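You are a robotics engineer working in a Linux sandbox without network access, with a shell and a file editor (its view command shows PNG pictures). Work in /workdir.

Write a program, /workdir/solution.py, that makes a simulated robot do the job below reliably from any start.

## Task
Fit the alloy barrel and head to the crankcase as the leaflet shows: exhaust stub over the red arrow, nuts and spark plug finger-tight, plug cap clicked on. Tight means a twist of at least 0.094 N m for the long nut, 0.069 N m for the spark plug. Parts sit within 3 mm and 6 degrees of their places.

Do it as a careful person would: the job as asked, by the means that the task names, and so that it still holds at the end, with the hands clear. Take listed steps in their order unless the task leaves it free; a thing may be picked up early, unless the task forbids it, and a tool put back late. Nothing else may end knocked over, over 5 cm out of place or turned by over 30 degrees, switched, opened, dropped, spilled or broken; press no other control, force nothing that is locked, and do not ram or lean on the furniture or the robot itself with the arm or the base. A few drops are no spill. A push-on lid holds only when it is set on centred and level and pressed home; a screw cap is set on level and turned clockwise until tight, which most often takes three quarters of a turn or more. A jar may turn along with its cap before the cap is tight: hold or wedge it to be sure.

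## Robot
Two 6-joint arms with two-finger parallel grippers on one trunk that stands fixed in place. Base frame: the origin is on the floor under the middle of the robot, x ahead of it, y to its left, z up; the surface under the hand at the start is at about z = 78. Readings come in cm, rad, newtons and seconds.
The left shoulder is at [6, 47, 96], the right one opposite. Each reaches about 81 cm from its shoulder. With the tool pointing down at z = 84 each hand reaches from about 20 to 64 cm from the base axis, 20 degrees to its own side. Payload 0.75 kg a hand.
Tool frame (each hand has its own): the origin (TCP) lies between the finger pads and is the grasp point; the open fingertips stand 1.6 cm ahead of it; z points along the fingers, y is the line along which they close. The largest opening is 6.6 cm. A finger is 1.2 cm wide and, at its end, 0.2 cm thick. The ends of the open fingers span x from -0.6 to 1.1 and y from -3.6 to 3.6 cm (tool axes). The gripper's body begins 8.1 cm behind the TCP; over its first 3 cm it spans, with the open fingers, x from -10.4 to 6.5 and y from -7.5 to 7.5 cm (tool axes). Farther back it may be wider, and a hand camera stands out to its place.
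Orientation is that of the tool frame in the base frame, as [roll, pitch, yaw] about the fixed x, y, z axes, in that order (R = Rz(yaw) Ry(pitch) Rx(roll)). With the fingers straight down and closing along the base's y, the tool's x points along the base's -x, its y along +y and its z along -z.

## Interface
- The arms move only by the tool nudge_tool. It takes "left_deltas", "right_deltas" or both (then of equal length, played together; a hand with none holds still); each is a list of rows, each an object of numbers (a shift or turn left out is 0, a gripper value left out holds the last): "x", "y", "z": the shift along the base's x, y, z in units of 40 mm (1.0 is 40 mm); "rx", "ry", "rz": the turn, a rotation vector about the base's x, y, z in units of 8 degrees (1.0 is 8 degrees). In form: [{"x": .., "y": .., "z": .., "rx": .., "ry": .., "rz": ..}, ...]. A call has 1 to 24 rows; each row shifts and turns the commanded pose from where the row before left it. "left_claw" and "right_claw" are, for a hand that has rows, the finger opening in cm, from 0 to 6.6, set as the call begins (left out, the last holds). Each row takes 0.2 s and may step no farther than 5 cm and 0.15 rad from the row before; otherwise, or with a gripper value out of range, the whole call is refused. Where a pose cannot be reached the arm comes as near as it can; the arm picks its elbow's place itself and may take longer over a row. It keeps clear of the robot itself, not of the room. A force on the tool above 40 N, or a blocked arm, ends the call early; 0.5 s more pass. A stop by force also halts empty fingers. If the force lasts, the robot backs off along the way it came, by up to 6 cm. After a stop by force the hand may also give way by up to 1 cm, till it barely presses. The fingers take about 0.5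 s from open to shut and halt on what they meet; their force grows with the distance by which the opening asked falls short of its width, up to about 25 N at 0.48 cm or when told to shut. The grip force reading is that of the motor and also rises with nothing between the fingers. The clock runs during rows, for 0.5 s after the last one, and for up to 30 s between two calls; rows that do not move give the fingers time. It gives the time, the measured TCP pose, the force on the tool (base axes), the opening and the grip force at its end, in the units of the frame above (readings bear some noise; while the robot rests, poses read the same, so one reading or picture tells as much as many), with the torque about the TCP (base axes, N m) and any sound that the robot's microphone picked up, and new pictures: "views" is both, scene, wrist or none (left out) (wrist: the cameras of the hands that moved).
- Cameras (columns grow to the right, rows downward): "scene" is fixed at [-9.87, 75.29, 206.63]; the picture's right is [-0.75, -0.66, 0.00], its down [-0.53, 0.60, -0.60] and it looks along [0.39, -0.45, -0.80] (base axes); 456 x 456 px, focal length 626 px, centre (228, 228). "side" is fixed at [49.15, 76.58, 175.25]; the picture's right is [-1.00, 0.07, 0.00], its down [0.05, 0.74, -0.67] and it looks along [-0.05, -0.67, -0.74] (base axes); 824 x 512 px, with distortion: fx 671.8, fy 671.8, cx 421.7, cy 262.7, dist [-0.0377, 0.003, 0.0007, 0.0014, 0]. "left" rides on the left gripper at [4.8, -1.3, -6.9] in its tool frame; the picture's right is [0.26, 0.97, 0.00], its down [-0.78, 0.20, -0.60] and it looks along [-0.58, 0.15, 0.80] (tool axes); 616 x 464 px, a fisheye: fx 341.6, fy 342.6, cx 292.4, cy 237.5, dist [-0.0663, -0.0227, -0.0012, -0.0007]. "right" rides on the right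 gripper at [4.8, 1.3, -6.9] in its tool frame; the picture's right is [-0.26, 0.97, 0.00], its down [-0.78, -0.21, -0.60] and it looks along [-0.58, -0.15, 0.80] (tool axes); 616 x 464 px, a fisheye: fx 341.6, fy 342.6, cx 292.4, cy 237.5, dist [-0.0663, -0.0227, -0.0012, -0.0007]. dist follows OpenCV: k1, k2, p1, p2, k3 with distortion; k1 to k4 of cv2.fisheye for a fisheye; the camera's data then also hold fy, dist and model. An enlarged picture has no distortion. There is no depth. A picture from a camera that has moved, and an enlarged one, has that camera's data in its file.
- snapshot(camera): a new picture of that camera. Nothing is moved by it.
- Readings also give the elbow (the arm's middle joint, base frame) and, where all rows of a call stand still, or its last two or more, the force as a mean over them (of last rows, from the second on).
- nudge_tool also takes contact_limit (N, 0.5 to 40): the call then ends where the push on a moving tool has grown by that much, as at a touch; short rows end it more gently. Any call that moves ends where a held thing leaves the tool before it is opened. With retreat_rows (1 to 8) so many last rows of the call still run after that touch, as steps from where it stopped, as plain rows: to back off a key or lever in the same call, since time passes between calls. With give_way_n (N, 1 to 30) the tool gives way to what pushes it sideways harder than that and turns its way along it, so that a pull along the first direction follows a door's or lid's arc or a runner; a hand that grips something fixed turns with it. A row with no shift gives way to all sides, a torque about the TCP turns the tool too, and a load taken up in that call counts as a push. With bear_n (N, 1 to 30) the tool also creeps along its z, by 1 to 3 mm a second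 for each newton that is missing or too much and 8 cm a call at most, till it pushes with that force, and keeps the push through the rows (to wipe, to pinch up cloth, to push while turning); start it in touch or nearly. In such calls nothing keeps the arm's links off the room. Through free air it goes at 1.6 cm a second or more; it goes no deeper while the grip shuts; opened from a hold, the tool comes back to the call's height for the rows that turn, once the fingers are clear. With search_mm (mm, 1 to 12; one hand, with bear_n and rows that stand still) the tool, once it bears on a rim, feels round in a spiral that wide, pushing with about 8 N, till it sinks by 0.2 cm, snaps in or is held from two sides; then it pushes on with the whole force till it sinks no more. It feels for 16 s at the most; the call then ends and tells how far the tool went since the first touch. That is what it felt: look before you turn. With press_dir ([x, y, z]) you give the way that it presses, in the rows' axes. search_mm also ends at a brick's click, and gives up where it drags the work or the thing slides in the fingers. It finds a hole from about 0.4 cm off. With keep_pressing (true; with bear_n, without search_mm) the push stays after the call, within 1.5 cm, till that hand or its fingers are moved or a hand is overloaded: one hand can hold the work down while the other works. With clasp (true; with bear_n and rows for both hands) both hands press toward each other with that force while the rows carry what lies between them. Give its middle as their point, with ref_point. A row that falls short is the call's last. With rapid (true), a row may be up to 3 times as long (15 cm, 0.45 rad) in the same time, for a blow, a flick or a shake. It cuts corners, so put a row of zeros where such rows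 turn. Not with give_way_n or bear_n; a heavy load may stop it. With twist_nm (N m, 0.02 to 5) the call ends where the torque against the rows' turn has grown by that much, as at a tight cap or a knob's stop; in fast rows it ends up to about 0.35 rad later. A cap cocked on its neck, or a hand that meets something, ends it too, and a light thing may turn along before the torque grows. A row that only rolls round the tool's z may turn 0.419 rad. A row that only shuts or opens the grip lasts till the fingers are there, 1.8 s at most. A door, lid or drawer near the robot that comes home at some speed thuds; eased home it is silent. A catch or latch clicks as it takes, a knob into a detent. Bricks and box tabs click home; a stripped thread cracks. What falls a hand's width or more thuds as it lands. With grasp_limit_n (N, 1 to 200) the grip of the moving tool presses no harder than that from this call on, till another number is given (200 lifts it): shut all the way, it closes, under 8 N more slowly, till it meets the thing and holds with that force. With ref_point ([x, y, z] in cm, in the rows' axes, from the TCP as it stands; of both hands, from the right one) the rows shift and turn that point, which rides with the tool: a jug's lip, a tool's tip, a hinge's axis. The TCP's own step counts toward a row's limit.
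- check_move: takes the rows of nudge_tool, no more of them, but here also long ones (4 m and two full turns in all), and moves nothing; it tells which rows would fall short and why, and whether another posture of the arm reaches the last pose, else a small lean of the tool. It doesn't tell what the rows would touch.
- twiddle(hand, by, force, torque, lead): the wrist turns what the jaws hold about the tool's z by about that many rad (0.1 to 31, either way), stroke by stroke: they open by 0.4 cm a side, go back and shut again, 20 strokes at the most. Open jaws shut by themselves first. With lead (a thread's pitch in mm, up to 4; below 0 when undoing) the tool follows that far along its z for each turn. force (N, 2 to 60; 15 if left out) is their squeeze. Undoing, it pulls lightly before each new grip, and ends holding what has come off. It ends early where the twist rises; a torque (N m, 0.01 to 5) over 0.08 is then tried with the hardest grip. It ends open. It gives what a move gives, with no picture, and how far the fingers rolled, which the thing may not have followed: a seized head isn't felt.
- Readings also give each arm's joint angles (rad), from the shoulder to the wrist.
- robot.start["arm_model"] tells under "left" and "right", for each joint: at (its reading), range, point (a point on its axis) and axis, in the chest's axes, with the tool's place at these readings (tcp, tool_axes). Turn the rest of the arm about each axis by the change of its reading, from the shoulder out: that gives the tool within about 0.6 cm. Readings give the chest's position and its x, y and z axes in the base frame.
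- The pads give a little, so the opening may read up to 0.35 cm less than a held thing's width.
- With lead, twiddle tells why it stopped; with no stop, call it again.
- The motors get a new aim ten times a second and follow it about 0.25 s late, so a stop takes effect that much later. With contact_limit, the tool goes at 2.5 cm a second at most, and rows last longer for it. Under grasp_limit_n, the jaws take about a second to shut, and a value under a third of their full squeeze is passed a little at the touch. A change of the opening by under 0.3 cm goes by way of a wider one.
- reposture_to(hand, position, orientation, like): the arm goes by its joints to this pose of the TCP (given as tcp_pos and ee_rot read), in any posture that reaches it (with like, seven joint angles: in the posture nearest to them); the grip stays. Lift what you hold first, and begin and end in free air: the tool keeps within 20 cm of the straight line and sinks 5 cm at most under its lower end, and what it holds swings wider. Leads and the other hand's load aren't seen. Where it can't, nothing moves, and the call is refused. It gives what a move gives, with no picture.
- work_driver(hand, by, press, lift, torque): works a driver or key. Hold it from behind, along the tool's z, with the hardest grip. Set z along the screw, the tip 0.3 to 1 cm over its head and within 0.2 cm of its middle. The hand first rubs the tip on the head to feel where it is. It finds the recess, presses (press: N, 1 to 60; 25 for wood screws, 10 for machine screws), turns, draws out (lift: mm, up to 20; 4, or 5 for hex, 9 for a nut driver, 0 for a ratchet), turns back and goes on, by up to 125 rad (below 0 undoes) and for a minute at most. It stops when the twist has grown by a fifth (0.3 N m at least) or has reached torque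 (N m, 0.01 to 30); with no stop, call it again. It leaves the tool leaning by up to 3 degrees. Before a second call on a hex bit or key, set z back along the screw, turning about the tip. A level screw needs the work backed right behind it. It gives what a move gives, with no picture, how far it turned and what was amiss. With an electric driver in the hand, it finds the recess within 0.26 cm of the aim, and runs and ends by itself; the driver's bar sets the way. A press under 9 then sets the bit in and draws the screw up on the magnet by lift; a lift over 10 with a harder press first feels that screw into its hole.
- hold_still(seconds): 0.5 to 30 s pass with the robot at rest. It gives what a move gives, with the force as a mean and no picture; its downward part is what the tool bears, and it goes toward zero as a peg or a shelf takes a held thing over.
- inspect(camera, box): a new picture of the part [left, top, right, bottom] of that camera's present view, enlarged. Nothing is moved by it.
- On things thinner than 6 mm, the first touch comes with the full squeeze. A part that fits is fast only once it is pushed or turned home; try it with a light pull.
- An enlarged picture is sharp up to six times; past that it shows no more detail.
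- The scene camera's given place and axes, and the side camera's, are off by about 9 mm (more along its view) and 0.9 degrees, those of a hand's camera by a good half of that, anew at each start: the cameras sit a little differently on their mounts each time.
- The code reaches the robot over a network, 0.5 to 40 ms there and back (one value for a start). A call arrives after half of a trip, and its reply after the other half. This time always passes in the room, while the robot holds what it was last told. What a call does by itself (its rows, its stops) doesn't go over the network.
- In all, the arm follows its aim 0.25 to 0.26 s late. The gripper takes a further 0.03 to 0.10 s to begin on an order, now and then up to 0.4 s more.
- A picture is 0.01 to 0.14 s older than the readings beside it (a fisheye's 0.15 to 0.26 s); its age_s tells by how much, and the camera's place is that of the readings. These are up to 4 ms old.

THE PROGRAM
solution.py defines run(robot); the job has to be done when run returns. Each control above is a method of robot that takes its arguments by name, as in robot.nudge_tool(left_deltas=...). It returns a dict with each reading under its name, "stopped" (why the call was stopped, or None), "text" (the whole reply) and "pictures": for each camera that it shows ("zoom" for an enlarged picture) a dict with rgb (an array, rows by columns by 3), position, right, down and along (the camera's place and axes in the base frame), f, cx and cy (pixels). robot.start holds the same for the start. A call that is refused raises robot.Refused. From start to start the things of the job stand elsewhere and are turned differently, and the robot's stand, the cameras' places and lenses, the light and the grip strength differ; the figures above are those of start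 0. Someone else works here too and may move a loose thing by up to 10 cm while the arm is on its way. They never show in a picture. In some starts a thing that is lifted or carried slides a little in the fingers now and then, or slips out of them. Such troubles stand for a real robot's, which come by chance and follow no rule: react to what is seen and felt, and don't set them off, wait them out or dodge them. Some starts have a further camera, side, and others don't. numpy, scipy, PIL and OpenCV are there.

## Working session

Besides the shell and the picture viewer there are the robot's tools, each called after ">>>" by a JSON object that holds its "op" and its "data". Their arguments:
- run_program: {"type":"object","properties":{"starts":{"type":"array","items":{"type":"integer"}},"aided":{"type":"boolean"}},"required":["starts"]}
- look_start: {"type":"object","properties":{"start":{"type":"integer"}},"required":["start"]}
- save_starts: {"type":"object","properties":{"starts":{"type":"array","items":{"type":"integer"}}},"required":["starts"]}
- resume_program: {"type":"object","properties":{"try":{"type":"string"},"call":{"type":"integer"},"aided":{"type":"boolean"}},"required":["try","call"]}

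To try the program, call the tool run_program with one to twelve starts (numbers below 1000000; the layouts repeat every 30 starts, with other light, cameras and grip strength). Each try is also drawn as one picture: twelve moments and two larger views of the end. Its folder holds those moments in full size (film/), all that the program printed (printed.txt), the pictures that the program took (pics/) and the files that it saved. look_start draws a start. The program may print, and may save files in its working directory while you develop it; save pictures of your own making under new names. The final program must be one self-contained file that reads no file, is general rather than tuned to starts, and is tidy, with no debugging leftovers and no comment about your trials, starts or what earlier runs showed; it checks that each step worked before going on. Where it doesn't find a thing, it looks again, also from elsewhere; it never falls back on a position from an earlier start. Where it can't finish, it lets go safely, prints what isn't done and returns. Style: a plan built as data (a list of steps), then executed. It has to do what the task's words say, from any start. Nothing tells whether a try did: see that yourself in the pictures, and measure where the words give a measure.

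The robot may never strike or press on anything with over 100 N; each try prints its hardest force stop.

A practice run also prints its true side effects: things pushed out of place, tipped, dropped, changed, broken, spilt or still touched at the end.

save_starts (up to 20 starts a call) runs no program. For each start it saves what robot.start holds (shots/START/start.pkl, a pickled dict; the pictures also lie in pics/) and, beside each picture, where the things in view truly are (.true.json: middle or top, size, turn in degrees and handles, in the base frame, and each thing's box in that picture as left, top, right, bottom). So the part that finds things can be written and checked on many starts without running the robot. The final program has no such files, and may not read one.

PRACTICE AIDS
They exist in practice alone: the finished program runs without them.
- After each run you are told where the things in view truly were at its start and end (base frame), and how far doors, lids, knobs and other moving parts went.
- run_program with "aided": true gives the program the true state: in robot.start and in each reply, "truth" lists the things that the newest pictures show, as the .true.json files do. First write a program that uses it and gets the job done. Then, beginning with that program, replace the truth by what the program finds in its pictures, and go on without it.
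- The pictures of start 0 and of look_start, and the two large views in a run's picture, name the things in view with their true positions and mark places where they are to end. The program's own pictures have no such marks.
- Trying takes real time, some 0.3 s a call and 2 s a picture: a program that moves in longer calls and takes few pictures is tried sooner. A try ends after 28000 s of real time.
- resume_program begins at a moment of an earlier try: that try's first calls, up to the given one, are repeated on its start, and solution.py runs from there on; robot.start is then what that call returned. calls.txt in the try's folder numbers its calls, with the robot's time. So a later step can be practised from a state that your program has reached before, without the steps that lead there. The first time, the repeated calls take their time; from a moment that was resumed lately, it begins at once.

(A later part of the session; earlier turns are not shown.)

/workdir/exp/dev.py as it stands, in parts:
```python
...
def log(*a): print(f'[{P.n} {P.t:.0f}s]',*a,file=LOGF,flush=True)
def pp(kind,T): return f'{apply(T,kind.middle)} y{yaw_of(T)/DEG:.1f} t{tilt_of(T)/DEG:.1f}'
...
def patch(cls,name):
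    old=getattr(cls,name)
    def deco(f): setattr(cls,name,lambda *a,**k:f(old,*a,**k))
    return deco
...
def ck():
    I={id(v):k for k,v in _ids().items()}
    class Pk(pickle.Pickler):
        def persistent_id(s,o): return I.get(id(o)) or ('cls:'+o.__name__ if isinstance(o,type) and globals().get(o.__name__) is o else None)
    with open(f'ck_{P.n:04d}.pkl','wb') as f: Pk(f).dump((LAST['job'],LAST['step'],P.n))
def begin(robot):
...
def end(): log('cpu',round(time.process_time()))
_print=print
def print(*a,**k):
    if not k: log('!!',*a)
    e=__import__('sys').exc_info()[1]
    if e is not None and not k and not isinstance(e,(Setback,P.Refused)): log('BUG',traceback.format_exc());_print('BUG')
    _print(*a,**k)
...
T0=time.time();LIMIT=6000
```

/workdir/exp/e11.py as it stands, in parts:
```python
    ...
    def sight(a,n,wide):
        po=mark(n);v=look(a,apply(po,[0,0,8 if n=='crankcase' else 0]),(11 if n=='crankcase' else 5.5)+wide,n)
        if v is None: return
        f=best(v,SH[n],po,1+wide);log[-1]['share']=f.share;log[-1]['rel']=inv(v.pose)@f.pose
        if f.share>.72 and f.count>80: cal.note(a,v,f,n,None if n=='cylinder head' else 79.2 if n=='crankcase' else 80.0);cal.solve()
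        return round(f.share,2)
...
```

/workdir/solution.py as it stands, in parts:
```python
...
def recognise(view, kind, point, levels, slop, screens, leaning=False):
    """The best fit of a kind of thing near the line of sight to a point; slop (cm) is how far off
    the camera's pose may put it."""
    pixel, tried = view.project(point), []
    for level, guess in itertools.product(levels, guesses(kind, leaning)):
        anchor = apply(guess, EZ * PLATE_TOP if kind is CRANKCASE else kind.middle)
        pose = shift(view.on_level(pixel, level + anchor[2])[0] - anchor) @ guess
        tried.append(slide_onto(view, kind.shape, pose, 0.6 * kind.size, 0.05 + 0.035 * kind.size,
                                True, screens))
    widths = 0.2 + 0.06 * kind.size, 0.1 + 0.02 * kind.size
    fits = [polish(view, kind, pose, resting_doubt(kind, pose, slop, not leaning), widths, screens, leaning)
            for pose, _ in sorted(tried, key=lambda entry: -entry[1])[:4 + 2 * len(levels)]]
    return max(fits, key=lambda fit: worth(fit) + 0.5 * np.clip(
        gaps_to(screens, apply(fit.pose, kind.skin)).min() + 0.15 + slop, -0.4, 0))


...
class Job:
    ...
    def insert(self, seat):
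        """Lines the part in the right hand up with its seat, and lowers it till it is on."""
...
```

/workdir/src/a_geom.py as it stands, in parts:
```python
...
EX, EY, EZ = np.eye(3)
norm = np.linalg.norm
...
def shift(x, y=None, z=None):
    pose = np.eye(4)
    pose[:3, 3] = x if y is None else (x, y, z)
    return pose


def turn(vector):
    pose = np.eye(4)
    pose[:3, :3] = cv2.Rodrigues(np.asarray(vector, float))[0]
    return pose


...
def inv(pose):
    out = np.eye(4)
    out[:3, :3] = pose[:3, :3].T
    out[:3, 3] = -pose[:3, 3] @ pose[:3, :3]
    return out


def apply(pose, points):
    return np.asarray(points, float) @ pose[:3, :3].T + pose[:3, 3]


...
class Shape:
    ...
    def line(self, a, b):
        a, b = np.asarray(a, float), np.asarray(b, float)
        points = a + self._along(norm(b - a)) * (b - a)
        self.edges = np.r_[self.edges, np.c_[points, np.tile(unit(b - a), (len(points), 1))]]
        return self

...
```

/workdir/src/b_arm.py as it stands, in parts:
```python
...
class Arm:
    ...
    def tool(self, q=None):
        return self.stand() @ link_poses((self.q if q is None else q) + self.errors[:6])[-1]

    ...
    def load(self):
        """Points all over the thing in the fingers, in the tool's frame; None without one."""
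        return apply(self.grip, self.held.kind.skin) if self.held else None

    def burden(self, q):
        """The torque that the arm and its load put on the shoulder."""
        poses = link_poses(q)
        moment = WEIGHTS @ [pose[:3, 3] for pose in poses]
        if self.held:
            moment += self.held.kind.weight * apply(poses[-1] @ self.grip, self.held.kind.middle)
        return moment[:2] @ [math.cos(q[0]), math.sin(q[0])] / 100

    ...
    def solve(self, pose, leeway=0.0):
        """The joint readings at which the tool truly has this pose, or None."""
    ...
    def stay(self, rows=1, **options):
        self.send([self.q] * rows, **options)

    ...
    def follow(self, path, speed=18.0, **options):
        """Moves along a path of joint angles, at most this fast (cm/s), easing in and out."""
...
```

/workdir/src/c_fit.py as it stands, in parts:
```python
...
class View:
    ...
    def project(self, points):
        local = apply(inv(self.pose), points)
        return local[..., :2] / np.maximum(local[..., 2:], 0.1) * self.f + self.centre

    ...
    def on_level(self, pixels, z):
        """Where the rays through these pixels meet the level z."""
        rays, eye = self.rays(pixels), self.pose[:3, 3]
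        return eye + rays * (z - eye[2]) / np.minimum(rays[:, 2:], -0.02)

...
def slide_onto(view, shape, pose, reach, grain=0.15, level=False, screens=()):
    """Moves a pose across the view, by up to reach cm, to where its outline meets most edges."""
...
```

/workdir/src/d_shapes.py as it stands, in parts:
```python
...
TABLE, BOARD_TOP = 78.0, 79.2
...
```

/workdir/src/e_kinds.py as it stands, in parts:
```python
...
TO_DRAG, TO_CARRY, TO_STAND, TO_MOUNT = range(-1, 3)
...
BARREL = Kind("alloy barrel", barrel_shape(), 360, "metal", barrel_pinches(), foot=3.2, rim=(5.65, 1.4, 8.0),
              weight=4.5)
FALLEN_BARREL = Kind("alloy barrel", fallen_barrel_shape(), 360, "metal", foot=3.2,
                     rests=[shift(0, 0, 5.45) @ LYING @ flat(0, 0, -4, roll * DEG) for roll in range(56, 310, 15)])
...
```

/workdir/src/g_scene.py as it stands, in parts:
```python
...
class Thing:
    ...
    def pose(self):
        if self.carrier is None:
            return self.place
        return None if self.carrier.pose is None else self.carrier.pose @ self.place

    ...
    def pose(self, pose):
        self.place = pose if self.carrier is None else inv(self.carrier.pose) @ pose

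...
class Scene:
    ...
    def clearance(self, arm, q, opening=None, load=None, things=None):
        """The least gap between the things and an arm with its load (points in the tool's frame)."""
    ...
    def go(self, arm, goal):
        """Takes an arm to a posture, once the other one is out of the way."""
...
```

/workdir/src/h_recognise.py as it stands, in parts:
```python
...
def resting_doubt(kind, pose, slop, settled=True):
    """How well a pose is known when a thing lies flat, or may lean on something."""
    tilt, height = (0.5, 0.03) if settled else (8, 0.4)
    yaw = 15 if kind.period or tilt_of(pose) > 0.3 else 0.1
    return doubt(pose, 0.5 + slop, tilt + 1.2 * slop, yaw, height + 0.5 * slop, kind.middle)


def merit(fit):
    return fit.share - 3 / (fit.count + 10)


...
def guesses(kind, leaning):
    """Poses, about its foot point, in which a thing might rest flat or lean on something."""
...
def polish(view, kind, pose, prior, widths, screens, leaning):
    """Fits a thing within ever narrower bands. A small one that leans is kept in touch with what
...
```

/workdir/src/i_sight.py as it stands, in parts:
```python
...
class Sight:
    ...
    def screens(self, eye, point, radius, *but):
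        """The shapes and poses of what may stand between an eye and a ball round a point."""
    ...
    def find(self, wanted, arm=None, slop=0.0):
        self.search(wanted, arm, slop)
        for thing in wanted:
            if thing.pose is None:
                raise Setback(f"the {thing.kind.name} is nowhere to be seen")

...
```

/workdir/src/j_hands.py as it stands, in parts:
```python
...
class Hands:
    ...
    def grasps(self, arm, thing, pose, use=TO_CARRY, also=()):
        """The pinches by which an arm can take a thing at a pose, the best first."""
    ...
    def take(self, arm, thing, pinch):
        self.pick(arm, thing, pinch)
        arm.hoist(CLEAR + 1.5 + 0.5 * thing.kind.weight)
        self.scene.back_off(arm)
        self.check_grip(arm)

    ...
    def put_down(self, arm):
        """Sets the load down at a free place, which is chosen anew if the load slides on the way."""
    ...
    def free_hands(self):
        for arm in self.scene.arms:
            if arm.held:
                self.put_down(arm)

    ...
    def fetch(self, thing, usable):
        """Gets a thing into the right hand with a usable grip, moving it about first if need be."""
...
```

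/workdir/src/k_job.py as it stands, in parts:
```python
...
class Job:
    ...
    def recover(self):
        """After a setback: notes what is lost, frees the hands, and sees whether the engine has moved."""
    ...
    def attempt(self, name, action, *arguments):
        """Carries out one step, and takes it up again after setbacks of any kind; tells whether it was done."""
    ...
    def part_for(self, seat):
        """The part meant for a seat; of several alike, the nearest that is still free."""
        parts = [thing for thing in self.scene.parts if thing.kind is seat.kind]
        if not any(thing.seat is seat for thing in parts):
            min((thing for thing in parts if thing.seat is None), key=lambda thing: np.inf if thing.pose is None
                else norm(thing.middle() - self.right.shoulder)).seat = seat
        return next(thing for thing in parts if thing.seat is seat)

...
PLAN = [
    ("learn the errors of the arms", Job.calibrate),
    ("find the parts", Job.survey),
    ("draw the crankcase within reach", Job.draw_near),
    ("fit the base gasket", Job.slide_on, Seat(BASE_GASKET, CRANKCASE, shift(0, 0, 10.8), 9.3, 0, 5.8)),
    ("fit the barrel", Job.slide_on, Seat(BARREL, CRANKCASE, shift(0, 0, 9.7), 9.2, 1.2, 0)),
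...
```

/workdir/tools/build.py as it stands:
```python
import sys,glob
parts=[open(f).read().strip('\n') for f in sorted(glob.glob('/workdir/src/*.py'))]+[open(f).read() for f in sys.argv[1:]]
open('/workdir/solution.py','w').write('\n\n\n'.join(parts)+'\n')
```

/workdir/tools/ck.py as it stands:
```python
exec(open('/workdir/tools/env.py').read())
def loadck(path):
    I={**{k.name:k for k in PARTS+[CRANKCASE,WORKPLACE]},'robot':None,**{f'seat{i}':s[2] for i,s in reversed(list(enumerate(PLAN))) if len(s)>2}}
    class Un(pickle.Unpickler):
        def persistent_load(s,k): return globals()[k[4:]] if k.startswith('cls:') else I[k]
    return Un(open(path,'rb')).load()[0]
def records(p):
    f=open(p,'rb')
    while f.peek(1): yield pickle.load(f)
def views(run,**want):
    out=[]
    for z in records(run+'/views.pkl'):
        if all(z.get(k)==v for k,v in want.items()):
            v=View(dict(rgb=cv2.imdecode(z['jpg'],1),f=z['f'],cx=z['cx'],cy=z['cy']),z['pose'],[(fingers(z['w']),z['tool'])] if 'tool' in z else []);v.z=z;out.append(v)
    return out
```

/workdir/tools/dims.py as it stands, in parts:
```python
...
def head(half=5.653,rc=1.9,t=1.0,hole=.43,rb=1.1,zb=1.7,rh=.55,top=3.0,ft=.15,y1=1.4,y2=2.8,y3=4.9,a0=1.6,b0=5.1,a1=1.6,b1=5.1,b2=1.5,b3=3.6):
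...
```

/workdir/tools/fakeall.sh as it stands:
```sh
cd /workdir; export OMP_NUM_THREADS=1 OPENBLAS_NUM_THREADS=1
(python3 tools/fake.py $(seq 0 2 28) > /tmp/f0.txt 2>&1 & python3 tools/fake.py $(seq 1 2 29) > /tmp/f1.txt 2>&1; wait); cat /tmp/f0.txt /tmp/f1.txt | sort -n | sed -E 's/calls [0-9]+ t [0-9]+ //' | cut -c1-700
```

```bash
cd /workdir; grep -h 'picked w' runs/058*/log.txt | awk '{print $7, $9, $11, $5}' | awk '$1==1.78||$1==1.15' | sort | uniq -c; grep -h '!!' runs/058*/log.txt | grep 'cylinder head' | sed 's/^\[[^]]*\]//' | cut -c1-130 | sort | uniq -c | sort -rn; grep -l BUG runs/058*/log.txt; sed -n '/1.78/,+3p' runs/058*/log.txt | grep -A3 'of 1.78' | cut -c1-190 | head -20
```

```text
      1 1.15 0.0 3.75 1.64
      1 1.15 0.0 3.75 3.68
      1 1.15 2.0 5.15 2.05
      1 1.15 2.0 5.15 2.06
      1 1.15 2.0 5.15 2.28
      4  !! Setback in 'again cylinder head': the cylinder head is nowhere to be seen
      1  !! Setback in 'drop': neither hand can get at the cylinder head
      1  !! Setback in 'draw the crankcase within reach': the cylinder head is not where it was
      1  !! Setback in 'again cylinder head': the cylinder head is not where it was
```

```bash
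cd /workdir; diff -r keep/src_053 src | grep -v '^[<>] *$' | head -230
```

```text
diff -r keep/src_053/d_shapes.py src/d_shapes.py
124a125,136
> def fallen_barrel_shape():
>     """The barrel with the edges that show when it lies on its side."""
>     shape, flange = barrel_shape(), rectangle(3.88, 3.88, 1.1)
>     shape.edges = np.r_[plate(4.67, 1.55, 7.61, 8.0, bore=2.06).edges, stub_shape().edges]
>     shape.loop(rectangle(4.67, 4.67, 1.55), 7.61).loop(flange, 1.25).loop(flange * 1.02, 1.93)
>     for z in 2.87 + 0.713 * np.arange(7):
>         shape.add(Shape(0.9).loop(rectangle(4.68, 4.68, 1.55), z), np.eye(4))
>     for stud in STUDS:
>         shape.circle(0.39, 1.25, stud)
>     return shape.cone(2.42, 0, 2.42, 1.25).circle(2.42, 0.12).circle(2.06, 0)
127c139,141
<     shape.cone(1.066, 1.147, 1.066, 1.784).circle(1.066, 1.784).circle(0.53, 1.784)
---
>     shape.cone(1.066, 1.147, 1.066, 1.784).circle(1.066, 1.784).circle(0.53, 1.784).circle(0.53, 0)
>     for stud in STUDS:
>         shape.circle(0.39, 0, stud)
diff -r keep/src_053/e_kinds.py src/e_kinds.py
4,6c4,6
< # fingers, their opening on the way, how poor a hold it is, what the hold is good for, and how much
< # deeper the fingers go if nothing stops them.
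< Pinch = collections.namedtuple("Pinch", "pose grip width opening cost use deeper", defaults=[0.0])
---
> # fingers, their opening on the way, how poor a hold it is, what the hold is good for, how much
> # deeper the fingers go if nothing stops them, and how far one of them is then slid under the thing.
> Pinch = collections.namedtuple("Pinch", "pose grip width opening cost use deeper under", defaults=[0.0, 0.0])
8c8,9
< LYING = turn(EX * np.pi / 2)
---
> UPRIGHT, LYING = np.eye(4), turn(EX * np.pi / 2)
> CORNERS_UP = [LYING @ flat(0, 0, -0.57, yaw * DEG) for yaw in (36, -36, 144, -144)]     # the head on edge
22a24,29
> def carrying(holds, pose, **changes):
>     """Holds that were laid out for a thing in a pose, and are only good for moving it."""
>     return [pinch._replace(pose=inv(pose) @ pinch.pose, grip=pinch.grip @ pose, use=TO_CARRY, **changes)
>             for pinch in holds]
39d45
<     lying = LYING @ shift(0, 0, -1.5)
41,42c47,48
<         holds += [pinch._replace(pose=inv(lying) @ pinch.pose, grip=pinch.grip @ lying, use=TO_CARRY, deeper=0.55)
<                   for pinch in pinches([pitch / 90, 0, 0.35], [yaw], 3.1, 0.45, [pitch], cost=3 + abs(yaw) / 40)]
---
>         holds += carrying(pinches([pitch / 90, 0, 0.35], [yaw], 3.1, 0.45, [pitch], cost=3 + abs(yaw) / 40),
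>                           LYING @ shift(0, 0, -1.5), deeper=0.55)
69a76,90
> def head_pinches():
>     """Across the inner fins, or by the two at one side; if it has fallen over, by a corner of its plate."""
>     pitches = range(-40, 41, 10)
>     holds = pinches(EZ * 2.05, [90], 5.83, 0.5, pitches, mount=20, depth=0.15)
>     for skew in (0, -15):
>         holds += pinches([0, 3.57, 1.7], (90, 270), 1.78, 0.45, pitches, cost=1.5, skew=skew)
>     for pose in CORNERS_UP:
>         for skew in (0, 20, -20):
>             holds += carrying(pinches(EZ * 4.2, [0], 1.15, 1.3, pitches, cost=2.0, skew=skew), pose)
>         for skew, radius, spare in ((-46, 4.9, 2.0), (-58, 4.2, 2.4)):
>             holds += carrying(pinches(EZ * radius, [0], 1.15, spare, pitches[1:-1], cost=2.0, depth=0.2, skew=skew),
>                               pose, under=2.0)
>     return holds
82c103
<     def __init__(self, name, shape, period=360, colour=None, holds=(), foot=0.0, lying=None, rim=None, weight=0.0):
---
>     def __init__(self, name, shape, period=360, colour=None, holds=(), foot=0.0, rests=(UPRIGHT,), rim=None, weight=0):
84c105
<         self.holds, self.foot, self.weight = holds, foot, weight
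---
>         self.holds, self.foot, self.rests, self.weight = holds, foot, rests, weight
95d115
<         self.rests = [np.eye(4)] + ([] if lying is None else [lying @ shift(-self.middle)])
98a119,122
>     def grounded(self, pose):
>         """A pose, shifted so that the thing rests on the level zero with its middle over the origin."""
>         return shift(*-apply(pose, self.middle)[:2], -apply(pose, self.skin)[:, 2].min()) @ pose
110,112c134,138
< HEAD = Kind("cylinder head", head_shape(), 180, "metal", foot=5.7, rim=(5.65, 0, 1.15), weight=2.8,
<             holds=pinches(EZ * 2.05, [90], 5.83, 0.5, range(-40, 41, 10), mount=20, depth=0.15))
< NUT = Kind("long nut", nut_shape(), 60, "brass", nut_pinches(), foot=1.5, lying=shift(0, 0, 0.65) @ LYING)
---
> FALLEN_BARREL = Kind("alloy barrel", fallen_barrel_shape(), 360, "metal", foot=3.2,
>                      rests=[shift(0, 0, 5.45) @ LYING @ flat(0, 0, -4, roll * DEG) for roll in range(56, 310, 15)])
> HEAD = Kind("cylinder head", head_shape(), 180, "metal", head_pinches(), foot=5.7, rim=(5.65, 0, 1.15), weight=2.8)
> NUT = Kind("long nut", nut_shape(), 60, "brass", nut_pinches(), foot=1.5,
>            rests=[UPRIGHT, shift(0, 0, 0.65) @ LYING @ shift(0, 0, -1.5)])
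114c140
<             lying=shift(0, 0, 0.77) @ turn(EX * 95 * DEG) @ turn(EZ * 30 * DEG))
---
>             rests=[UPRIGHT, shift(0, 0, 0.77) @ turn(EX * 95 * DEG) @ flat(0, 0, -3.15, 30 * DEG)])
116c142
<            lying=shift(0, 0, 1.0) @ LYING)
---
>            rests=[UPRIGHT, shift(0, 0, 1.0) @ LYING @ shift(0, 0, -2.485)])
diff -r keep/src_053/g_scene.py src/g_scene.py
86c86
<         return [self.engine.pose[2, 3] + (STUD_TOP if kind.radius > 2 else 19.0)] + tops
---
>         return [self.engine.pose[2, 3] + (STUD_TOP if kind.radius > 2 else 19.0)] + tops[-1:]
diff -r keep/src_053/h_recognise.py src/h_recognise.py
12a13
> TUMBLES = {40: 8, 60: 12, 78: 12, 95: 12, 115: 12, 138: 8, 162: 8, 180: 1}     # tilts, and about how many axes
161a163,184
> def recognise_tumbled(view, kind, point, levels, screens, mask):
>     """The best fit of a large thing that has fallen over, and the share of it that a mask covers."""
>     def cover(pose):
>         return view.sample(mask, view.project(apply(pose, kind.skin[None, ::5]))).mean()
>     def improve(pose):
>         return polish(view, kind, pose, resting_doubt(kind, pose, 0.5, False), (0.55, 0.2), screens, True)
>     mask, pixel, tried = mask.astype(np.float32), view.project(point), []
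>     axes = np.concatenate([ring(tilt * DEG, count) for tilt, count in TUMBLES.items()])
>     for level, axis, yaw in itertools.product(levels, axes, np.arange(0, np.pi, 15 * DEG)):
>         guess = kind.grounded(turn(EZ * yaw) @ turn([*axis, 0]))
>         anchor = apply(guess, kind.middle)
>         pose = shift(view.on_level(pixel, level + anchor[2])[0] - anchor) @ guess
>         pose, score = slide_onto(view, kind.shape, pose, 3.0, 0.26, True, screens)
>         tried.append((score * cover(pose), pose))
>     fits = [improve(pose) for _, pose in sorted(tried, key=lambda entry: -entry[0])[:24]]
>     for count in (8, 3, 1):
>         fits = [improve(fit.pose) for fit in sorted(fits, key=lambda fit: -worth(fit) - cover(fit.pose))[:count]]
>     return fits[0], cover(fits[0].pose)
diff -r keep/src_053/i_sight.py src/i_sight.py
156a157,160
>         if kind.weight and thing.last is not None and not self.convinces(arm, view, kind, fit):
>             other, needed = self.fallen_fit(arm, view, thing, point)
>             if merit(other) > max(merit(fit), needed):
>                 fit, leans = other, True
174a179,187
>     def fallen_fit(self, arm, view, thing, point):
>         """The best fit of a barrel or head that has fallen over, and the merit that it needs."""
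>         kind, levels = thing.kind, self.scene.levels(thing.kind, point)[:2]
>         screens = self.screens(view.pose[:3, 3], point, kind.size, thing)
>         if kind is BARREL:
>             return recognise(view, FALLEN_BARREL, point, levels, 0.5, screens), 0.6
>         fit, cover = recognise_tumbled(view, kind, point, levels, screens, self.unexplained(arm, view, kind))
>         return fit, 1.4 - cover
diff -r keep/src_053/j_hands.py src/j_hands.py
55c55
<         slants = np.abs(tools[:, 2, 1])
---
>         slants = np.abs(tools[:, 2, 1]) * (kind.pinches.under[numbers] == 0)
128c128,129
<         that can be done, else lying with its top toward the right shoulder. Raised spots come first."""
---
>         that can be done, else lying with its top toward the right shoulder, or tilted so that it
>         settles upright. Raised spots come first."""
130a132,133
>         if thing.kind is HEAD:
>             aims += [(HEAD.grounded(turn(-EX * lean * DEG) @ pose), None) for lean in (50, 35) for pose in CORNERS_UP]
162c165
<         arm.poise(shift(0, 0, rise - CLEAR + 0.5) @ grasp, 0.12, EZ * TIP)
---
>         arm.poise(shift(0, 0, rise - CLEAR + 0.5 + pinch.under) @ grasp, 0.12, EZ * TIP)
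167a171,173
>         if pinch.under:
>             grasp = shift(pinch.under * unit((thing.middle() - grasp[:3, 3]) * [1, 1, 0])) @ grasp
>             arm.straight(grasp, 2.0)
174c180
<         if not -0.45 < arm.opening - pinch.width < 0.55:
---
>         if not -0.45 < arm.opening - pinch.width < 0.55 + 1.2 * pinch.under:
220,222c226
<             hanging = turn(EY * 160 * DEG) @ arm.grip
<             points = apply(hanging, thing.kind.skin)
<             rest = shift(*-points[:, :2].mean(axis=0), -points[:, 2].min()) @ hanging
---
>             rest = thing.kind.grounded(turn(EY * 160 * DEG) @ arm.grip)
278a283,313
>     def tip_up(self, barrel):
>         """Tips a barrel that lies on its side back onto its foot, with both fingertips high on its top."""
>         scene, opening, rise = self.scene, 3.0, 4.5
>         hinge = frame(apply(barrel.pose, 1.4 * EZ) - 5.45 * EZ, EZ, barrel.pose[:3, 2])
>         track = [apply(hinge @ turn(-EY * angle * DEG), [7.6 + back, 0, 9.2])
>                  for angle, back in ((0, 2), (0, 0.3), (16, 0), (32, 0), (48, 0))]
>         if WORKPLACE.shape.gap(scene.on_board(apply(hinge, [[-8, 0, -1]])))[0] > 0:
>             raise self.missed(barrel, "the barrel has no room on the table to be stood up")
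>         for lean, arm, side in itertools.product((0, 0.25, 0.5, 0.8), scene.nearest_arms(track[0]), (1, -1)):
>             down = unit(lean * unit((track[0] - arm.shoulder) * [1, 1, 0]) - EZ)
>             tools = [frame(tip, down, side * hinge[:3, 0]) @ shift(-EZ * TIP) for tip in track]
>             path = [scene.reach(arm, tools[0], rise, opening, scene.standing())]
>             path += [scene.reach(arm, tool, 1.0, opening, scene.standing(barrel)) for tool in tools[1:]]
>             if all(q is not None for q in path) and np.ptp(path, axis=0).max() < 1.2:
>                 arm.jaws(opening)
>                 scene.go(arm, arm.solve(shift(0, 0, rise) @ tools[0]))
>                 arm.poise(tools[0], 0.3, tries=4)
>                 arm.follow(path, 6.0)
>                 arm.hoist(rise)
>                 barrel.pose = hinge @ turn(-EY * np.pi / 2) @ inv(hinge) @ barrel.pose
>                 return
>         raise self.missed(barrel, "neither hand can stand the barrel up")
>     def find(self, things):
>         """Finds things, and stands the barrel up if it has fallen over."""
>         self.sight.find(things)
>         for thing in things:
>             if thing.kind is BARREL and tilt_of(thing.pose) > 1.2:
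>                 self.tip_up(thing)
>                 raise self.missed(thing, "the barrel had fallen over")
307c342
<             self.sight.find([thing])
---
>             self.find([thing])
420c455
<             self.sight.find([self.scene.engine] + [part for part in self.scene.parts if part.last is not None])
---
>             self.find([self.scene.engine] + [part for part in self.scene.parts if part.last is not None])
```

```bash
cd /workdir; cp -r src keep/src_059; cat > exp/r7.py <<'E'
ATTEMPTS=4
@patch(Hands,'tip_up')
def _(old,s,b):
    ck();log(' TIPUP',pp(BARREL,b.pose));old(s,b);log(' TIPPED',s.right.force)
@patch(Hands,'pick')
def _(old,s,arm,thing,pinch):
    try: return old(s,arm,thing,pinch)
    finally: log('   picked w',arm.opening,'of',pinch.width,'under',pinch.under,'open',pinch.opening)
class Stop(BaseException): pass
@patch(Sight,'face')
def _(old,*a):
    if time.time()-T0>700: raise Stop
    return old(*a)
RNG=np.random.default_rng(1)
def get(job,seat):
    job.hands.fetch(job.part_for(seat),lambda grip,pinch:pinch.use==TO_MOUNT)
def drop(job,seat):
    get(job,seat);arm,s=job.right,job.scene;th=arm.held;K=th.kind
    for _ in range(9000):
        p=np.r_[RNG.uniform(44,52),RNG.uniform(-46,-38),RNG.uniform(85.5,89)]
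        lean=RNG.uniform(1.4,1.65);a=RNG.uniform(0,6.3)
        T=turn(lean*np.array([np.cos(a),np.sin(a),0]))@turn(EZ*RNG.uniform(0,6.3))@shift(-K.middle)
        q=arm.solve(shift(p)@T@inv(arm.grip))
        if q is not None and arm.burden(q)<13.5 and s.clearance(arm,q,load=arm.load())>1: break
    else: raise Stop
    s.go(arm,q);log(' DROP',K.name,pp(K,arm.tool()@arm.grip))
    arm.stay(3,claw=arm.opening+1.6)
    arm.follow([arm.q+[0,-.12,0,0,.12,0]] if (w:=arm.line(arm.tool(),arm.tool()@shift(0,0,-5),.05)) is None else w,20.)
    arm.stay(3,claw=0);job.recover()
def fins(job):
    h=job.hands;head=job.part_for(PLAN[6][2]);arm=job.right;h.free_hands()
    job.sight.find([job.part_for(PLAN[4][2]),head])
    p=next(p for p in h.grasps(arm,head,head.pose) if p.width==1.78)
    h.take(arm,head,p);h.put_down(arm)
def run(robot):
    global ATTEMPTS
    job,step=begin(robot);B=PLAN[4][2]
    try:
        job.recover();ATTEMPTS=2;job.attempt('fins',fins);ATTEMPTS=4
        for _ in range(3): job.attempt('drop',drop,B)
        job.attempt('get',get,B)
    except Stop: log('stop')
    except Exception: log(traceback.format_exc());_print(traceback.format_exc()[-600:])
    end()
E
python3 tools/build.py exp/dev.py exp/r7.py
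```

```text
(no output)
```

>>> {"op": "resume_program", "data": {"try": "058_start669", "call": 197, "aided": true}}

```text
start 669: the program ran to its end; ended at 768 s after 298 calls; force stops 0; side effects: te barrel is still touched; picture: runs/060_start669/film.png
truly, at the start (base frame, cm): crankcase middle [52.0, 3.1, 89.2], turned 70.0 degrees; base gasket middle [41.2, 21.5, 80.1], turned -84.0 degrees; alloy barrel middle [64.6, -18.5, 82.7], turned -69.0 degrees; copper head gasket middle [55.0, 21.0, 80.0], turned -98.0 degrees; cylinder head middle [38.9, -22.9, 80.7], turned 103.0 degrees; long nut middle [36.8, 31.0, 80.7], turned 129.0 degrees; long nut middle [63.6, 5.6, 79.5], turned -34.0 degrees; long nut middle [46.1, 30.1, 80.7], turned 121.0 degrees; long nut middle [40.1, 13.3, 80.7], turned -90.0 degrees; spark plug middle [48.8, 37.3, 81.2], turned -117.0 degrees; plug cap middle [34.0, 11.8, 80.5], turned 119.0 degrees; engine parts board middle [49.0, 4.0, 79.3], turned -90.0 degrees
truly, at the end (base frame, cm): crankcase middle [52.0, 3.1, 89.2], turned 70.0 degrees; base gasket middle [41.2, 21.5, 80.1], turned -84.0 degrees; alloy barrel middle [47.2, -41.3, 87.2], turned 56.0 degrees; copper head gasket middle [55.0, 21.0, 80.0], turned -98.0 degrees; cylinder head middle [53.1, -56.1, 79.5], turned 106.0 degrees; long nut middle [36.8, 31.0, 80.7], turned 129.0 degrees; long nut middle [63.6, 5.6, 79.5], turned -34.0 degrees; long nut middle [46.1, 30.1, 80.7], turned 121.0 degrees; long nut middle [40.1, 13.3, 80.7], turned -90.0 degrees; spark plug middle [48.8, 37.3, 81.2], turned -117.0 degrees; plug cap middle [34.0, 11.8, 80.5], turned 119.0 degrees; vice jaw middle [32.0, -59.0, 85.0], slid to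 0.0 (shut 0.0, open 8.0); rag middle [70.8, -50.2, 78.3], its own corners [[59.7, -40.5, 78.3], [60.6, -60.6, 78.3], [81.1, -59.8, 78.3], [80.3, -39.4, 78.4]], 100% lying open; vice screw bar middle [24.5, -59.0, 82.6], turned to 0.0 degrees (shut 0.0, open 200.0); sponge middle [90.0, -40.0, 79.6]; engine parts board middle [49.0, 4.0, 79.3], turned -90.0 degrees
truly, parts that move: vice jaw slides from 0 (shut) to 80 (open) mm: 0 at the start, 0 to 0 on the way, 0 at the end; vice screw bar turns from 0 (shut) to 200 (open) degrees: 0 at the start, 0 to 0 on the way, 0 at the end
Setback in 'drop': the barrel had fallen over
```

```bash
cd /workdir; grep -v -E 'settle|sink|sweep|crankcase m' runs/060*/log.txt | uniq | cut -c1-180 | head -90
```

```text
[197 294s] resumed right [ 0.15  0.11 -0.46 -0.02 -0.62  0.62]
[197 294s] resumed left [-0.74 -5.95 -9.03  0.04  2.09  1.7 ]
[197 294s]  RECOVER
[207 306s]    examine r alloy barrel m0.41 n144 False [ 48.05 -24.03  83.56] y89.5 t18.5 | true [50.0, -35.6, 83.4] y-9.0 t90 z[76.6, 90.1]
[211 316s]    examine r alloy barrel m0.25 n138 False [ 50.95 -36.82  82.23] y-109.9 t25.9 | true [50.0, -35.6, 83.4] y-9.0 t90 z[76.6, 90.1]
[211 316s]    examine r alloy barrel m0.86 n501 True [ 50.14 -36.68  83.57] y-9.6 t90.0 | true [50.0, -35.6, 83.4] y-9.0 t90 z[76.6, 90.1]
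[214 330s]    examine r alloy barrel m0.34 n157 False [ 49.58 -34.03  79.99] y-0.7 t23.8 | true [50.0, -35.6, 83.4] y-9.0 t90 z[76.6, 90.1]
[221 344s]    examine r alloy barrel m0.21 n89 False [ 49.5  -39.44  82.03] y177.5 t0.3 | true [50.0, -35.6, 83.4] y-9.0 t90 z[76.6, 90.1]
[221 344s]    examine r alloy barrel m0.90 n236 True [ 50.12 -36.68  83.51] y-10.6 t89.8 | true [50.0, -35.6, 83.4] y-9.0 t90 z[76.6, 90.1]
[224 350s]    examine r alloy barrel m0.35 n121 False [ 53.29 -34.9   79.61] y-11.9 t26.1 | true [50.0, -35.6, 83.4] y-9.0 t90 z[76.6, 90.1]
[258 396s]    examine l alloy barrel m0.42 n135 False [31.48 -7.19 83.02] y179.1 t9.1 | true [50.0, -35.6, 83.4] y-9.0 t90 z[76.6, 90.1]
[258 396s]    examine l alloy barrel m0.60 n183 False [32.62  1.31 85.78] y-96.4 t97.0 | true [50.0, -35.6, 83.4] y-9.0 t90 z[76.6, 90.1]
[262 410s]    examine r alloy barrel m0.18 n70 False [38.51  2.91 83.2 ] y89.6 t3.1 | true [50.0, -35.6, 83.4] y-9.0 t90 z[76.6, 90.1]
[276 440s]    examine r alloy barrel m0.28 n118 False [ 50.74 -23.26  83.09] y89.4 t8.4 | true [50.0, -35.6, 83.4] y-9.0 t90 z[76.6, 90.1]
[280 448s]    examine r alloy barrel m0.47 n128 False [ 54.96   2.98 102.46] y118.6 t24.0 | true [50.0, -35.6, 83.4] y-9.0 t90 z[76.6, 90.1]
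[284 456s]    examine r alloy barrel m0.21 n119 False [ 51.23 -43.68  82.04] y170.0 t0.6 | true [50.0, -35.6, 83.4] y-9.0 t90 z[76.6, 90.1]
[284 456s]    examine r alloy barrel m0.78 n439 True [ 50.2  -36.61  83.55] y-10.4 t89.9 | true [50.0, -35.6, 83.4] y-9.0 t90 z[76.6, 90.1]
[287 464s]    examine r alloy barrel m0.33 n145 False [ 48.37 -34.28  81.05] y89.0 t24.9 | true [50.0, -35.6, 83.4] y-9.0 t90 z[76.6, 90.1]
[294 478s]    examine r alloy barrel m0.45 n138 False [ 50.63 -38.47  79.13] y167.6 t18.1 | true [50.0, -35.6, 83.4] y-9.0 t90 z[76.6, 90.1]
[294 478s]    examine r alloy barrel m0.95 n234 True [ 50.14 -36.72  83.45] y-14.3 t89.1 | true [50.0, -35.6, 83.4] y-9.0 t90 z[76.6, 90.1]
[297 484s]    examine r alloy barrel m0.35 n162 False [ 48.17 -33.24  81.98] y-0.9 t2.0 | true [50.0, -35.6, 83.4] y-9.0 t90 z[76.6, 90.1]
[315 509s]    examine r alloy barrel m0.30 n136 False [ 52.79 -43.07  82.64] y1.7 t21.5 | true [50.0, -35.6, 83.4] y-9.0 t90 z[76.6, 90.1]
[315 509s]    examine r alloy barrel m0.80 n303 True [ 50.15 -36.71  83.52] y-9.5 t90.0 | true [50.0, -35.6, 83.4] y-9.0 t90 z[76.6, 90.1]
[318 516s]    examine r alloy barrel m0.34 n147 False [ 47.74 -33.56  82.08] y89.1 t7.9 | true [50.0, -35.6, 83.4] y-9.0 t90 z[76.6, 90.1]
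[318 516s]    examine r alloy barrel m0.79 n362 True [ 50.07 -36.64  83.53] y-10.7 t89.8 | true [50.0, -35.6, 83.4] y-9.0 t90 z[76.6, 90.1]
[318 516s]  PICK right cylinder head [ 38.65 -23.68  80.67] y102.4 t0.0 lean 0 use 1 cost 1.5
[322 525s]    refit r cylinder head m0.98 n366  d [-0.02  0.02 -0.07] [0.  0.4 0.1] [ 38.63 -23.66  80.6 ] y102.4 t0.4 | true [38.9, -22.9, 80.7] y103.0 t0 z[79.2, 82.2] 
[329 533s]    picked w 1.79 of 1.78 under 0.0 open 2.68
[332 535s]    grip r cylinder head m0.94 n327  d [-0.03  0.03  0.02] [-0.3  0.1  0.2] [ 38.41 -23.9   85.39] y102.0 t1.0 | true [38.7, -23.2, 85.5] y103.0 t1 z[83.8, 87.1] w1.79
[336 543s]    grip r cylinder head m0.94 n327  d [0.03 0.04 0.14] [0.1 0.  0.1] [ 52.41 -57.12  82.64] y105.2 t0.3 | true [53.3, -56.1, 82.8] y106.0 t0 z[81.3, 84.4] w1.79
[341 549s]  RELEASE cylinder head [ 52.15 -57.02  79.28] y104.9 t0.1 w 1.79 F [-0.2 -0.3  2.5]
[345 552s]    refit r cylinder head m0.93 n353  d [-0.06 -0.04 -0.13] [-0.   0.3 -0.1] [ 52.14 -57.05  79.33] y104.9 t0.3 | true [53.1, -56.0, 79.5] y106.0 t0 z[78.0, 81.0] 
[345 552s]  TIPUP [ 50.07 -36.64  83.53] y-10.7 t89.8
[350 563s]  TIPPED [ 0.4  0.9 -3.7]
[350 563s] !! Setback in 'drop': the barrel had fallen over
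[350 563s]  RECOVER
[358 572s]    examine r alloy barrel m0.83 n398 True [ 51.21 -30.89  82.62] y-83.1 t26.8 | true [51.0, -29.9, 82.6] y-82.0 t27 z[75.8, 89.3]
[361 577s]    refit r alloy barrel m0.83 n370  d [-0.08  0.1  -0.01] [-0.6  0.  -0.1] [ 51.13 -30.79  82.62] y-83.3 t26.2 | true [51.0, -29.9, 82.6] y-82.0 t27 z[75.8, 89.3] 
[361 577s]    stub 0 [ 51.21 -30.89  82.62] y-83.1 t26.8 | true [51.0, -29.9, 82.6] y-82.0 t27 z[75.8, 89.3]
[361 577s]  PICK right alloy barrel [ 51.21 -30.89  82.62] y-83.1 t26.8 lean 17 use 2 cost 0.1
[365 583s]    refit r alloy barrel m0.79 n287  d [ 0.09  0.01 -0.07] [ 0.2 -0.1  0.1] [ 51.3  -30.87  82.56] y-82.9 t27.0 | true [51.0, -29.9, 82.6] y-82.0 t27 z[75.8, 89.3] 
[375 594s]    picked w 3.68 of 3.65 under 0.0 open 5.25
[378 597s]    grip r alloy barrel m0.78 n231  d [ 0.11  0.09 -0.03] [0.3 0.2 0.9] [ 50.82 -30.9   87.72] y-84.2 t26.5 | true [50.5, -30.0, 87.7] y-83.0 t26 z[81.2, 94.3] w3.68
[379 604s]  DROP alloy barrel [ 48.5  -43.79  88.23] y-137.8 t86.1
[382 608s]  RECOVER
[391 620s]    examine r alloy barrel m0.71 n155 False [ 55.1  -42.36  81.95] y27.7 t0.5 | true [55.4, -40.9, 82.0] y-154.0 t0 z[78.0, 86.0]
[395 627s]    examine r alloy barrel m0.24 n52 False [ 56.72 -40.23  82.  ] y-104.1 t0.7 | true [55.4, -40.9, 82.0] y-154.0 t0 z[78.0, 86.0]
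[399 633s]    examine r alloy barrel m0.77 n373 True [ 54.96 -42.53  81.94] y-154.7 t0.7 | true [55.4, -40.9, 82.0] y-154.0 t0 z[78.0, 86.0]
[402 636s]    refit r alloy barrel m0.82 n288  d [ 0.18  0.05 -0.19] [-0.1  0.2  0.5] [ 55.15 -42.48  81.81] y-154.3 t0.2 | true [55.4, -40.9, 82.0] y-154.0 t0 z[78.0, 86.0] 
[402 636s]    stub 0 [ 54.96 -42.53  82.  ] y-154.7 t0.0 | true [55.4, -40.9, 82.0] y-154.0 t0 z[78.0, 86.0]
[402 636s]  PICK right alloy barrel [ 54.96 -42.53  82.  ] y-154.7 t0.0 lean 0 use 2 cost 0.0
[406 640s]    refit r alloy barrel m0.81 n305  d [ 0.11 -0.02 -0.09] [0.4 0.  0.5] [ 55.07 -42.56  81.91] y-154.2 t0.4 | true [55.4, -40.9, 82.0] y-154.0 t0 z[78.0, 86.0] 
[416 650s]    picked w 3.65 of 3.65 under 0.0 open 5.25
[419 653s]    grip r alloy barrel m0.77 n272  d [0.06 0.1  0.11] [-0.3  0.8  1.7] [ 54.62 -42.42  87.21] y-155.9 t2.3 | true [55.0, -40.8, 87.3] y-155.0 t1 z[83.2, 91.5] w3.65
[421 661s]  DROP alloy barrel [ 50.76 -40.79  87.98] y24.8 t83.4
[424 665s]  RECOVER
[433 677s]    examine r alloy barrel m0.37 n108 False [ 55.16 -41.59  82.02] y47.5 t0.3 | true [57.5, -40.8, 82.0] y64.0 t0 z[78.0, 86.0]
[440 688s]    examine r alloy barrel m0.74 n326 True [ 56.42 -41.59  81.99] y63.4 t0.2 | true [57.5, -40.8, 82.0] y64.0 t0 z[78.0, 86.0]
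[443 692s]    refit r alloy barrel m0.92 n358  d [-0.09 -0.13 -0.15] [ 0.  -0.1 -0.4] [ 56.33 -41.72  81.85] y63.0 t0.1 | true [57.5, -40.8, 82.0] y64.0 t0 z[78.0, 86.0] 
[443 692s]    stub 0 [ 56.42 -41.59  82.  ] y63.4 t0.0 | true [57.5, -40.8, 82.0] y64.0 t0 z[78.0, 86.0]
[443 692s]  PICK right alloy barrel [ 56.42 -41.59  82.  ] y63.4 t0.0 lean 0 use 2 cost 0.0
[447 698s]    refit r alloy barrel m0.95 n254  d [-0.09 -0.01 -0.19] [ 0.  -0.3 -0.3] [ 56.33 -41.6   81.81] y63.0 t0.3 | true [57.5, -40.8, 82.0] y64.0 t0 z[78.0, 86.0] 
[457 708s]    picked w 3.66 of 3.65 under 0.0 open 5.25
[460 710s]    grip r alloy barrel m0.76 n183  d [ 0.03 -0.07  0.16] [ 0.  1. -0.] [ 55.89 -41.66  86.93] y63.1 t2.2 | true [57.1, -40.9, 87.1] y64.0 t1 z[82.9, 91.3] w3.66
[462 718s]  DROP alloy barrel [ 47.85 -39.72  86.36] y9.7 t89.4
[465 722s]  RECOVER
[474 736s]    examine r alloy barrel m0.40 n106 False [ 52.87 -33.7   83.15] y55.3 t24.0 | true [47.6, -41.3, 82.0] y56.0 t0 z[78.0, 86.0]
[478 749s]    examine r alloy barrel m0.95 n251 True [ 46.51 -41.88  81.96] y55.5 t0.1 | true [47.6, -41.3, 82.0] y56.0 t0 z[78.0, 86.0]
[481 753s]    refit r alloy barrel m0.97 n249  d [-0.07 -0.08 -0.03] [-0.4 -0.2 -0. ] [ 46.43 -41.96  81.97] y55.4 t0.5 | true [47.6, -41.3, 82.0] y56.0 t0 z[78.0, 86.0] 
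[481 753s]    stub 0 [ 46.51 -41.88  82.  ] y55.5 t0.0 | true [47.6, -41.3, 82.0] y56.0 t0 z[78.0, 86.0]
[481 753s]  PICK right alloy barrel [ 46.51 -41.88  82.  ] y55.5 t0.0 lean 0 use 2 cost 0.0
[485 757s]    refit r alloy barrel m0.83 n294  d [-0.05  0.08 -0.04] [-0.5  0.2  0.1] [ 46.46 -41.81  81.96] y55.6 t0.5 | true [47.6, -41.3, 82.0] y56.0 t0 z[78.0, 86.0] 
[492 765s]    picked w 3.66 of 3.65 under 0.0 open 5.25
[495 768s]    grip r alloy barrel m0.73 n241  d [0.   0.11 0.01] [ 0.3 -0.3 -0.2] [ 46.05 -41.8   87.13] y55.7 t1.3 | true [47.2, -41.3, 87.2] y56.0 t1 z[83.0, 91.4] w3.68
[495 768s] cpu 128
```

```bash
cd /workdir; export OMP_NUM_THREADS=1 OPENBLAS_NUM_THREADS=1; cat > /tmp/t6.py <<'E'
exec(open('tools/ck.py').read())
job=loadck('runs/058_start669/ck_0411.pkl');s=job.scene;S=job.sight;arm=job.right
T=np.load('/tmp/T.npy')@turn(EZ*np.pi);C=apply(T,BARREL.middle);V={}
for R,ns in (('runs/060_start669',(214,224,287,297)),('runs/059_start669',(214,221)),('runs/058_start669',(211,218,281,324,431,424))):
  for v in views(R,kind='alloy barrel'):
    if v.z['n'] in ns: V.setdefault((R[5:8],v.z['n']),v)
K=FALLEN_BARREL
for n,v in list(V.items())[int(sys.argv[1])::2]:
    p=C if n[0]!='058' else v.on_level(v.size/2,84)[0];scr=S.screens(v.pose[:3,3],p,K.size);px=v.project(p);tried=[]
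    for g in guesses(K,False):
        a=apply(g,K.middle);po=shift(v.on_level(px,TABLE+a[2])[0]-a)@g
        tried.append(slide_onto(v,K.shape,po,.6*K.size,.05+.035*K.size,True,scr))
    tried.sort(key=lambda e:-e[1]);w=0.2+0.06*K.size,0.1+0.02*K.size;t=time.time()
    F=[polish(v,K,po,resting_doubt(K,po,.5),w,scr,False) for po,_ in tried[:60]];t=time.time()-t
    near=[(i,round(sc,2)) for i,(po,sc) in enumerate(tried) if norm(apply(po,K.middle)-C)<.7 and po[:3,2]@T[:3,2]>.99][:3]
    print(n,'top',round(tried[0][1],2),'near',near,'true',round(merit(polish(v,K,T,resting_doubt(K,T,.5),w[1:],scr,False)),2),'good',[(i,round(merit(f),2)) for i,f in enumerate(F) if merit(f)>.68][:4],round(t,1))
E
python3 /tmp/t6.py 0 > /tmp/a.txt & python3 /tmp/t6.py 1 > /tmp/b.txt; wait; cat /tmp/a.txt /tmp/b.txt | sed 's/np.float64//g'
```

```text
('060', 214) top 0.44 near [(8, 0.39), (12, 0.39), (15, 0.37)] true 0.86 good [(12, (0.84)), (15, (0.85)), (20, (0.83)), (22, (0.74))] 2.8
('060', 287) top 0.5 near [(0, 0.5), (1, 0.5), (3, 0.49)] true 0.78 good [] 2.7
('059', 214) top 0.45 near [(7, 0.39), (11, 0.39), (17, 0.37)] true 0.83 good [(7, (0.8)), (17, (0.83))] 2.9
('058', 211) top 0.51 near [(11, 0.41), (22, 0.39), (24, 0.38)] true 0.84 good [(11, (0.84)), (24, (0.8)), (27, (0.83)), (54, (0.8))] 3.1
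('058', 281) top 0.38 near [(13, 0.34), (14, 0.34), (32, 0.32)] true 0.87 good [(21, (0.81)), (32, (0.87)), (33, (0.81)), (34, (0.68))] 2.7
('058', 424) top 0.41 near [(11, 0.34), (12, 0.34), (23, 0.32)] true 0.75 good [] 2.7
('060', 224) top 0.47 near [] true 0.82 good [(38, (0.81))] 3.0
('060', 297) top 0.52 near [(0, 0.52), (2, 0.52), (12, 0.47)] true 0.77 good [(2, (0.78)), (12, (0.71)), (13, (0.71)), (20, (0.69))] 2.6
('059', 221) top 0.49 near [(0, 0.49), (6, 0.46), (7, 0.46)] true 0.87 good [(6, (0.88))] 2.5
('058', 218) top 0.46 near [(0, 0.46), (1, 0.38), (8, 0.34)] true 0.82 good [(0, (0.82)), (1, (0.73)), (2, (0.82)), (3, (0.82))] 3.1
('058', 324) top 0.42 near [(0, 0.42), (1, 0.41), (3, 0.39)] true 0.82 good [(0, (0.82)), (1, (0.75)), (2, (0.69)), (3, (0.8))] 2.9
('058', 431) top 0.48 near [(0, 0.48), (2, 0.44), (3, 0.44)] true 0.81 good [(18, (0.74))] 2.9
```

```bash
cd /workdir; export OMP_NUM_THREADS=1 OPENBLAS_NUM_THREADS=1; python3 - <<'E'
import sys;sys.path.insert(0,'tools');from sub import *
sub('h','[:4 + 2 * len(levels)]]','[:max(4 + 2 * len(levels), 3 * len(kind.rests))]]')
sub('h','The best fit of a large thing that has fallen over, and','The best fit of a large thing that may lie at any tilt, and')
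E
python3 tools/build.py; python3 tools/lint.py; awk 'length>120' solution.py | wc -l; wc -l solution.py; time bash tools/fakeall.sh 2>&1 | cut -c1-150 | tail -34
```

```text
unknown attrs ['Refused', 'equations', 'inspect', 'nudge_tool', 'reduceat', 'reposture_to', 'setter', 'start', 'suppress']
long lines []
0
2707 solution.py
0 ok cpu 16 (21, ['L:gasket(60,6)L30>(47,-6)^'])
1 ok cpu 18 (23, ['L:gasket(41,16)L0>(42,-1)^', 'L:gasket(55,16)L0>(42,-1)^'])
2 ok cpu 18 (21, ['L:gasket(50,11)L0>(37,-6)^'])
3 ok cpu 18 (23, ['L:gasket(41,22)L0>(42,4)^', 'L:gasket(55,21)L0>(42,4)^'])
4 ok cpu 19 (23, ['L:gasket(41,22)L0>(42,-1)^', 'L:gasket(55,21)L0>(42,-1)^'])
5 ok cpu 21 (19, ['R:gasket(50,6)L30>(37,-11)^'])
6 ok cpu 52 (22, ['L:gasket(40,20)L0>(41,3)^', 'L:gasket(54,20)L0>(41,3)^'])
7 ok cpu 17 (19, ['L:gasket(50,11)L0>(37,-6)^'])
8 ok cpu 20 (24, ['L:gasket(41,22)L0>(42,-1)^', 'L:gasket(55,21)L0>(42,-1)^'])
9 ok cpu 23 (23, ['L:gasket(41,22)L0>(42,-1)^', 'L:gasket(55,21)L0>(42,-1)^'])
10 ok cpu 17 (20, ['R:gasket(55,6)L40>(42,-11)^'])
11 ok cpu 18 (19, ['L:gasket(50,9)L0>(37,-3)^'])
12 ok cpu 16 (19, ['R:gasket(55,6)L40>(42,-11)^'])
13 ok cpu 18 (23, ['L:gasket(41,22)L0>(42,4)^', 'L:gasket(55,21)L0>(42,4)^'])
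14 ok cpu 20 (22, ['L:gasket(41,16)L0>(48,-0)FLAT', 'L:gasket(55,16)L10>(47,-3)FLAT'])
15 ok cpu 17 (23, ['L:gasket(60,6)L30>(47,-6)^'])
16 ok cpu 18 (22, ['L:gasket(41,19)L0>(42,6)^', 'L:gasket(55,18)L0>(42,6)^'])
17 ok cpu 18 (20, ['L:gasket(50,11)L0>(37,-6)^'])
18 ok cpu 20 (19, ['L:gasket(50,11)L0>(37,-6)^'])
19 ok cpu 17 (22, ['L:gasket(41,16)L0>(42,-1)^', 'L:gasket(55,16)L0>(42,-1)^'])
20 ok cpu 16 (22, ['L:gasket(41,16)L0>(42,-1)^', 'L:gasket(55,16)L0>(42,-1)^'])
21 ok cpu 21 (24, ['L:gasket(41,22)L0>(42,-1)^', 'L:gasket(55,21)L0>(42,-1)^'])
22 ok cpu 13 (17, ['R:gasket(50,6)L30>(37,-11)^'])
23 ok cpu 19 (25, ['L:gasket(41,22)L10>(48,-2)FLAT', 'L:gasket(55,21)L10>(48,-1)FLAT'])
24 ok cpu 15 (18, [])
25 ok cpu 15 (21, ['L:gasket(60,6)L30>(46,6)^'])
26 ok cpu 14 (22, ['L:gasket(41,20)L0>(42,3)^', 'L:gasket(54,20)L0>(42,3)^'])
27 ok cpu 13 (23, ['L:gasket(46,16)L0>(47,4)^', 'L:gasket(60,16)L10>(47,-1)^'])
28 ok cpu 18 (21, ['R:gasket(55,1)L30>(42,-21)^'])
29 ok cpu 14 (19, ['L:gasket(50,11)L0>(37,-1)^'])
real	4m54.172s
user	9m10.844s
sys	0m6.345s
```

```bash
cd /workdir; cp solution.py keep/solution_061.py; cp -r src keep/src_061; grep -c -E "pickle|open\(|truth" solution.py
```

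```text
0
```

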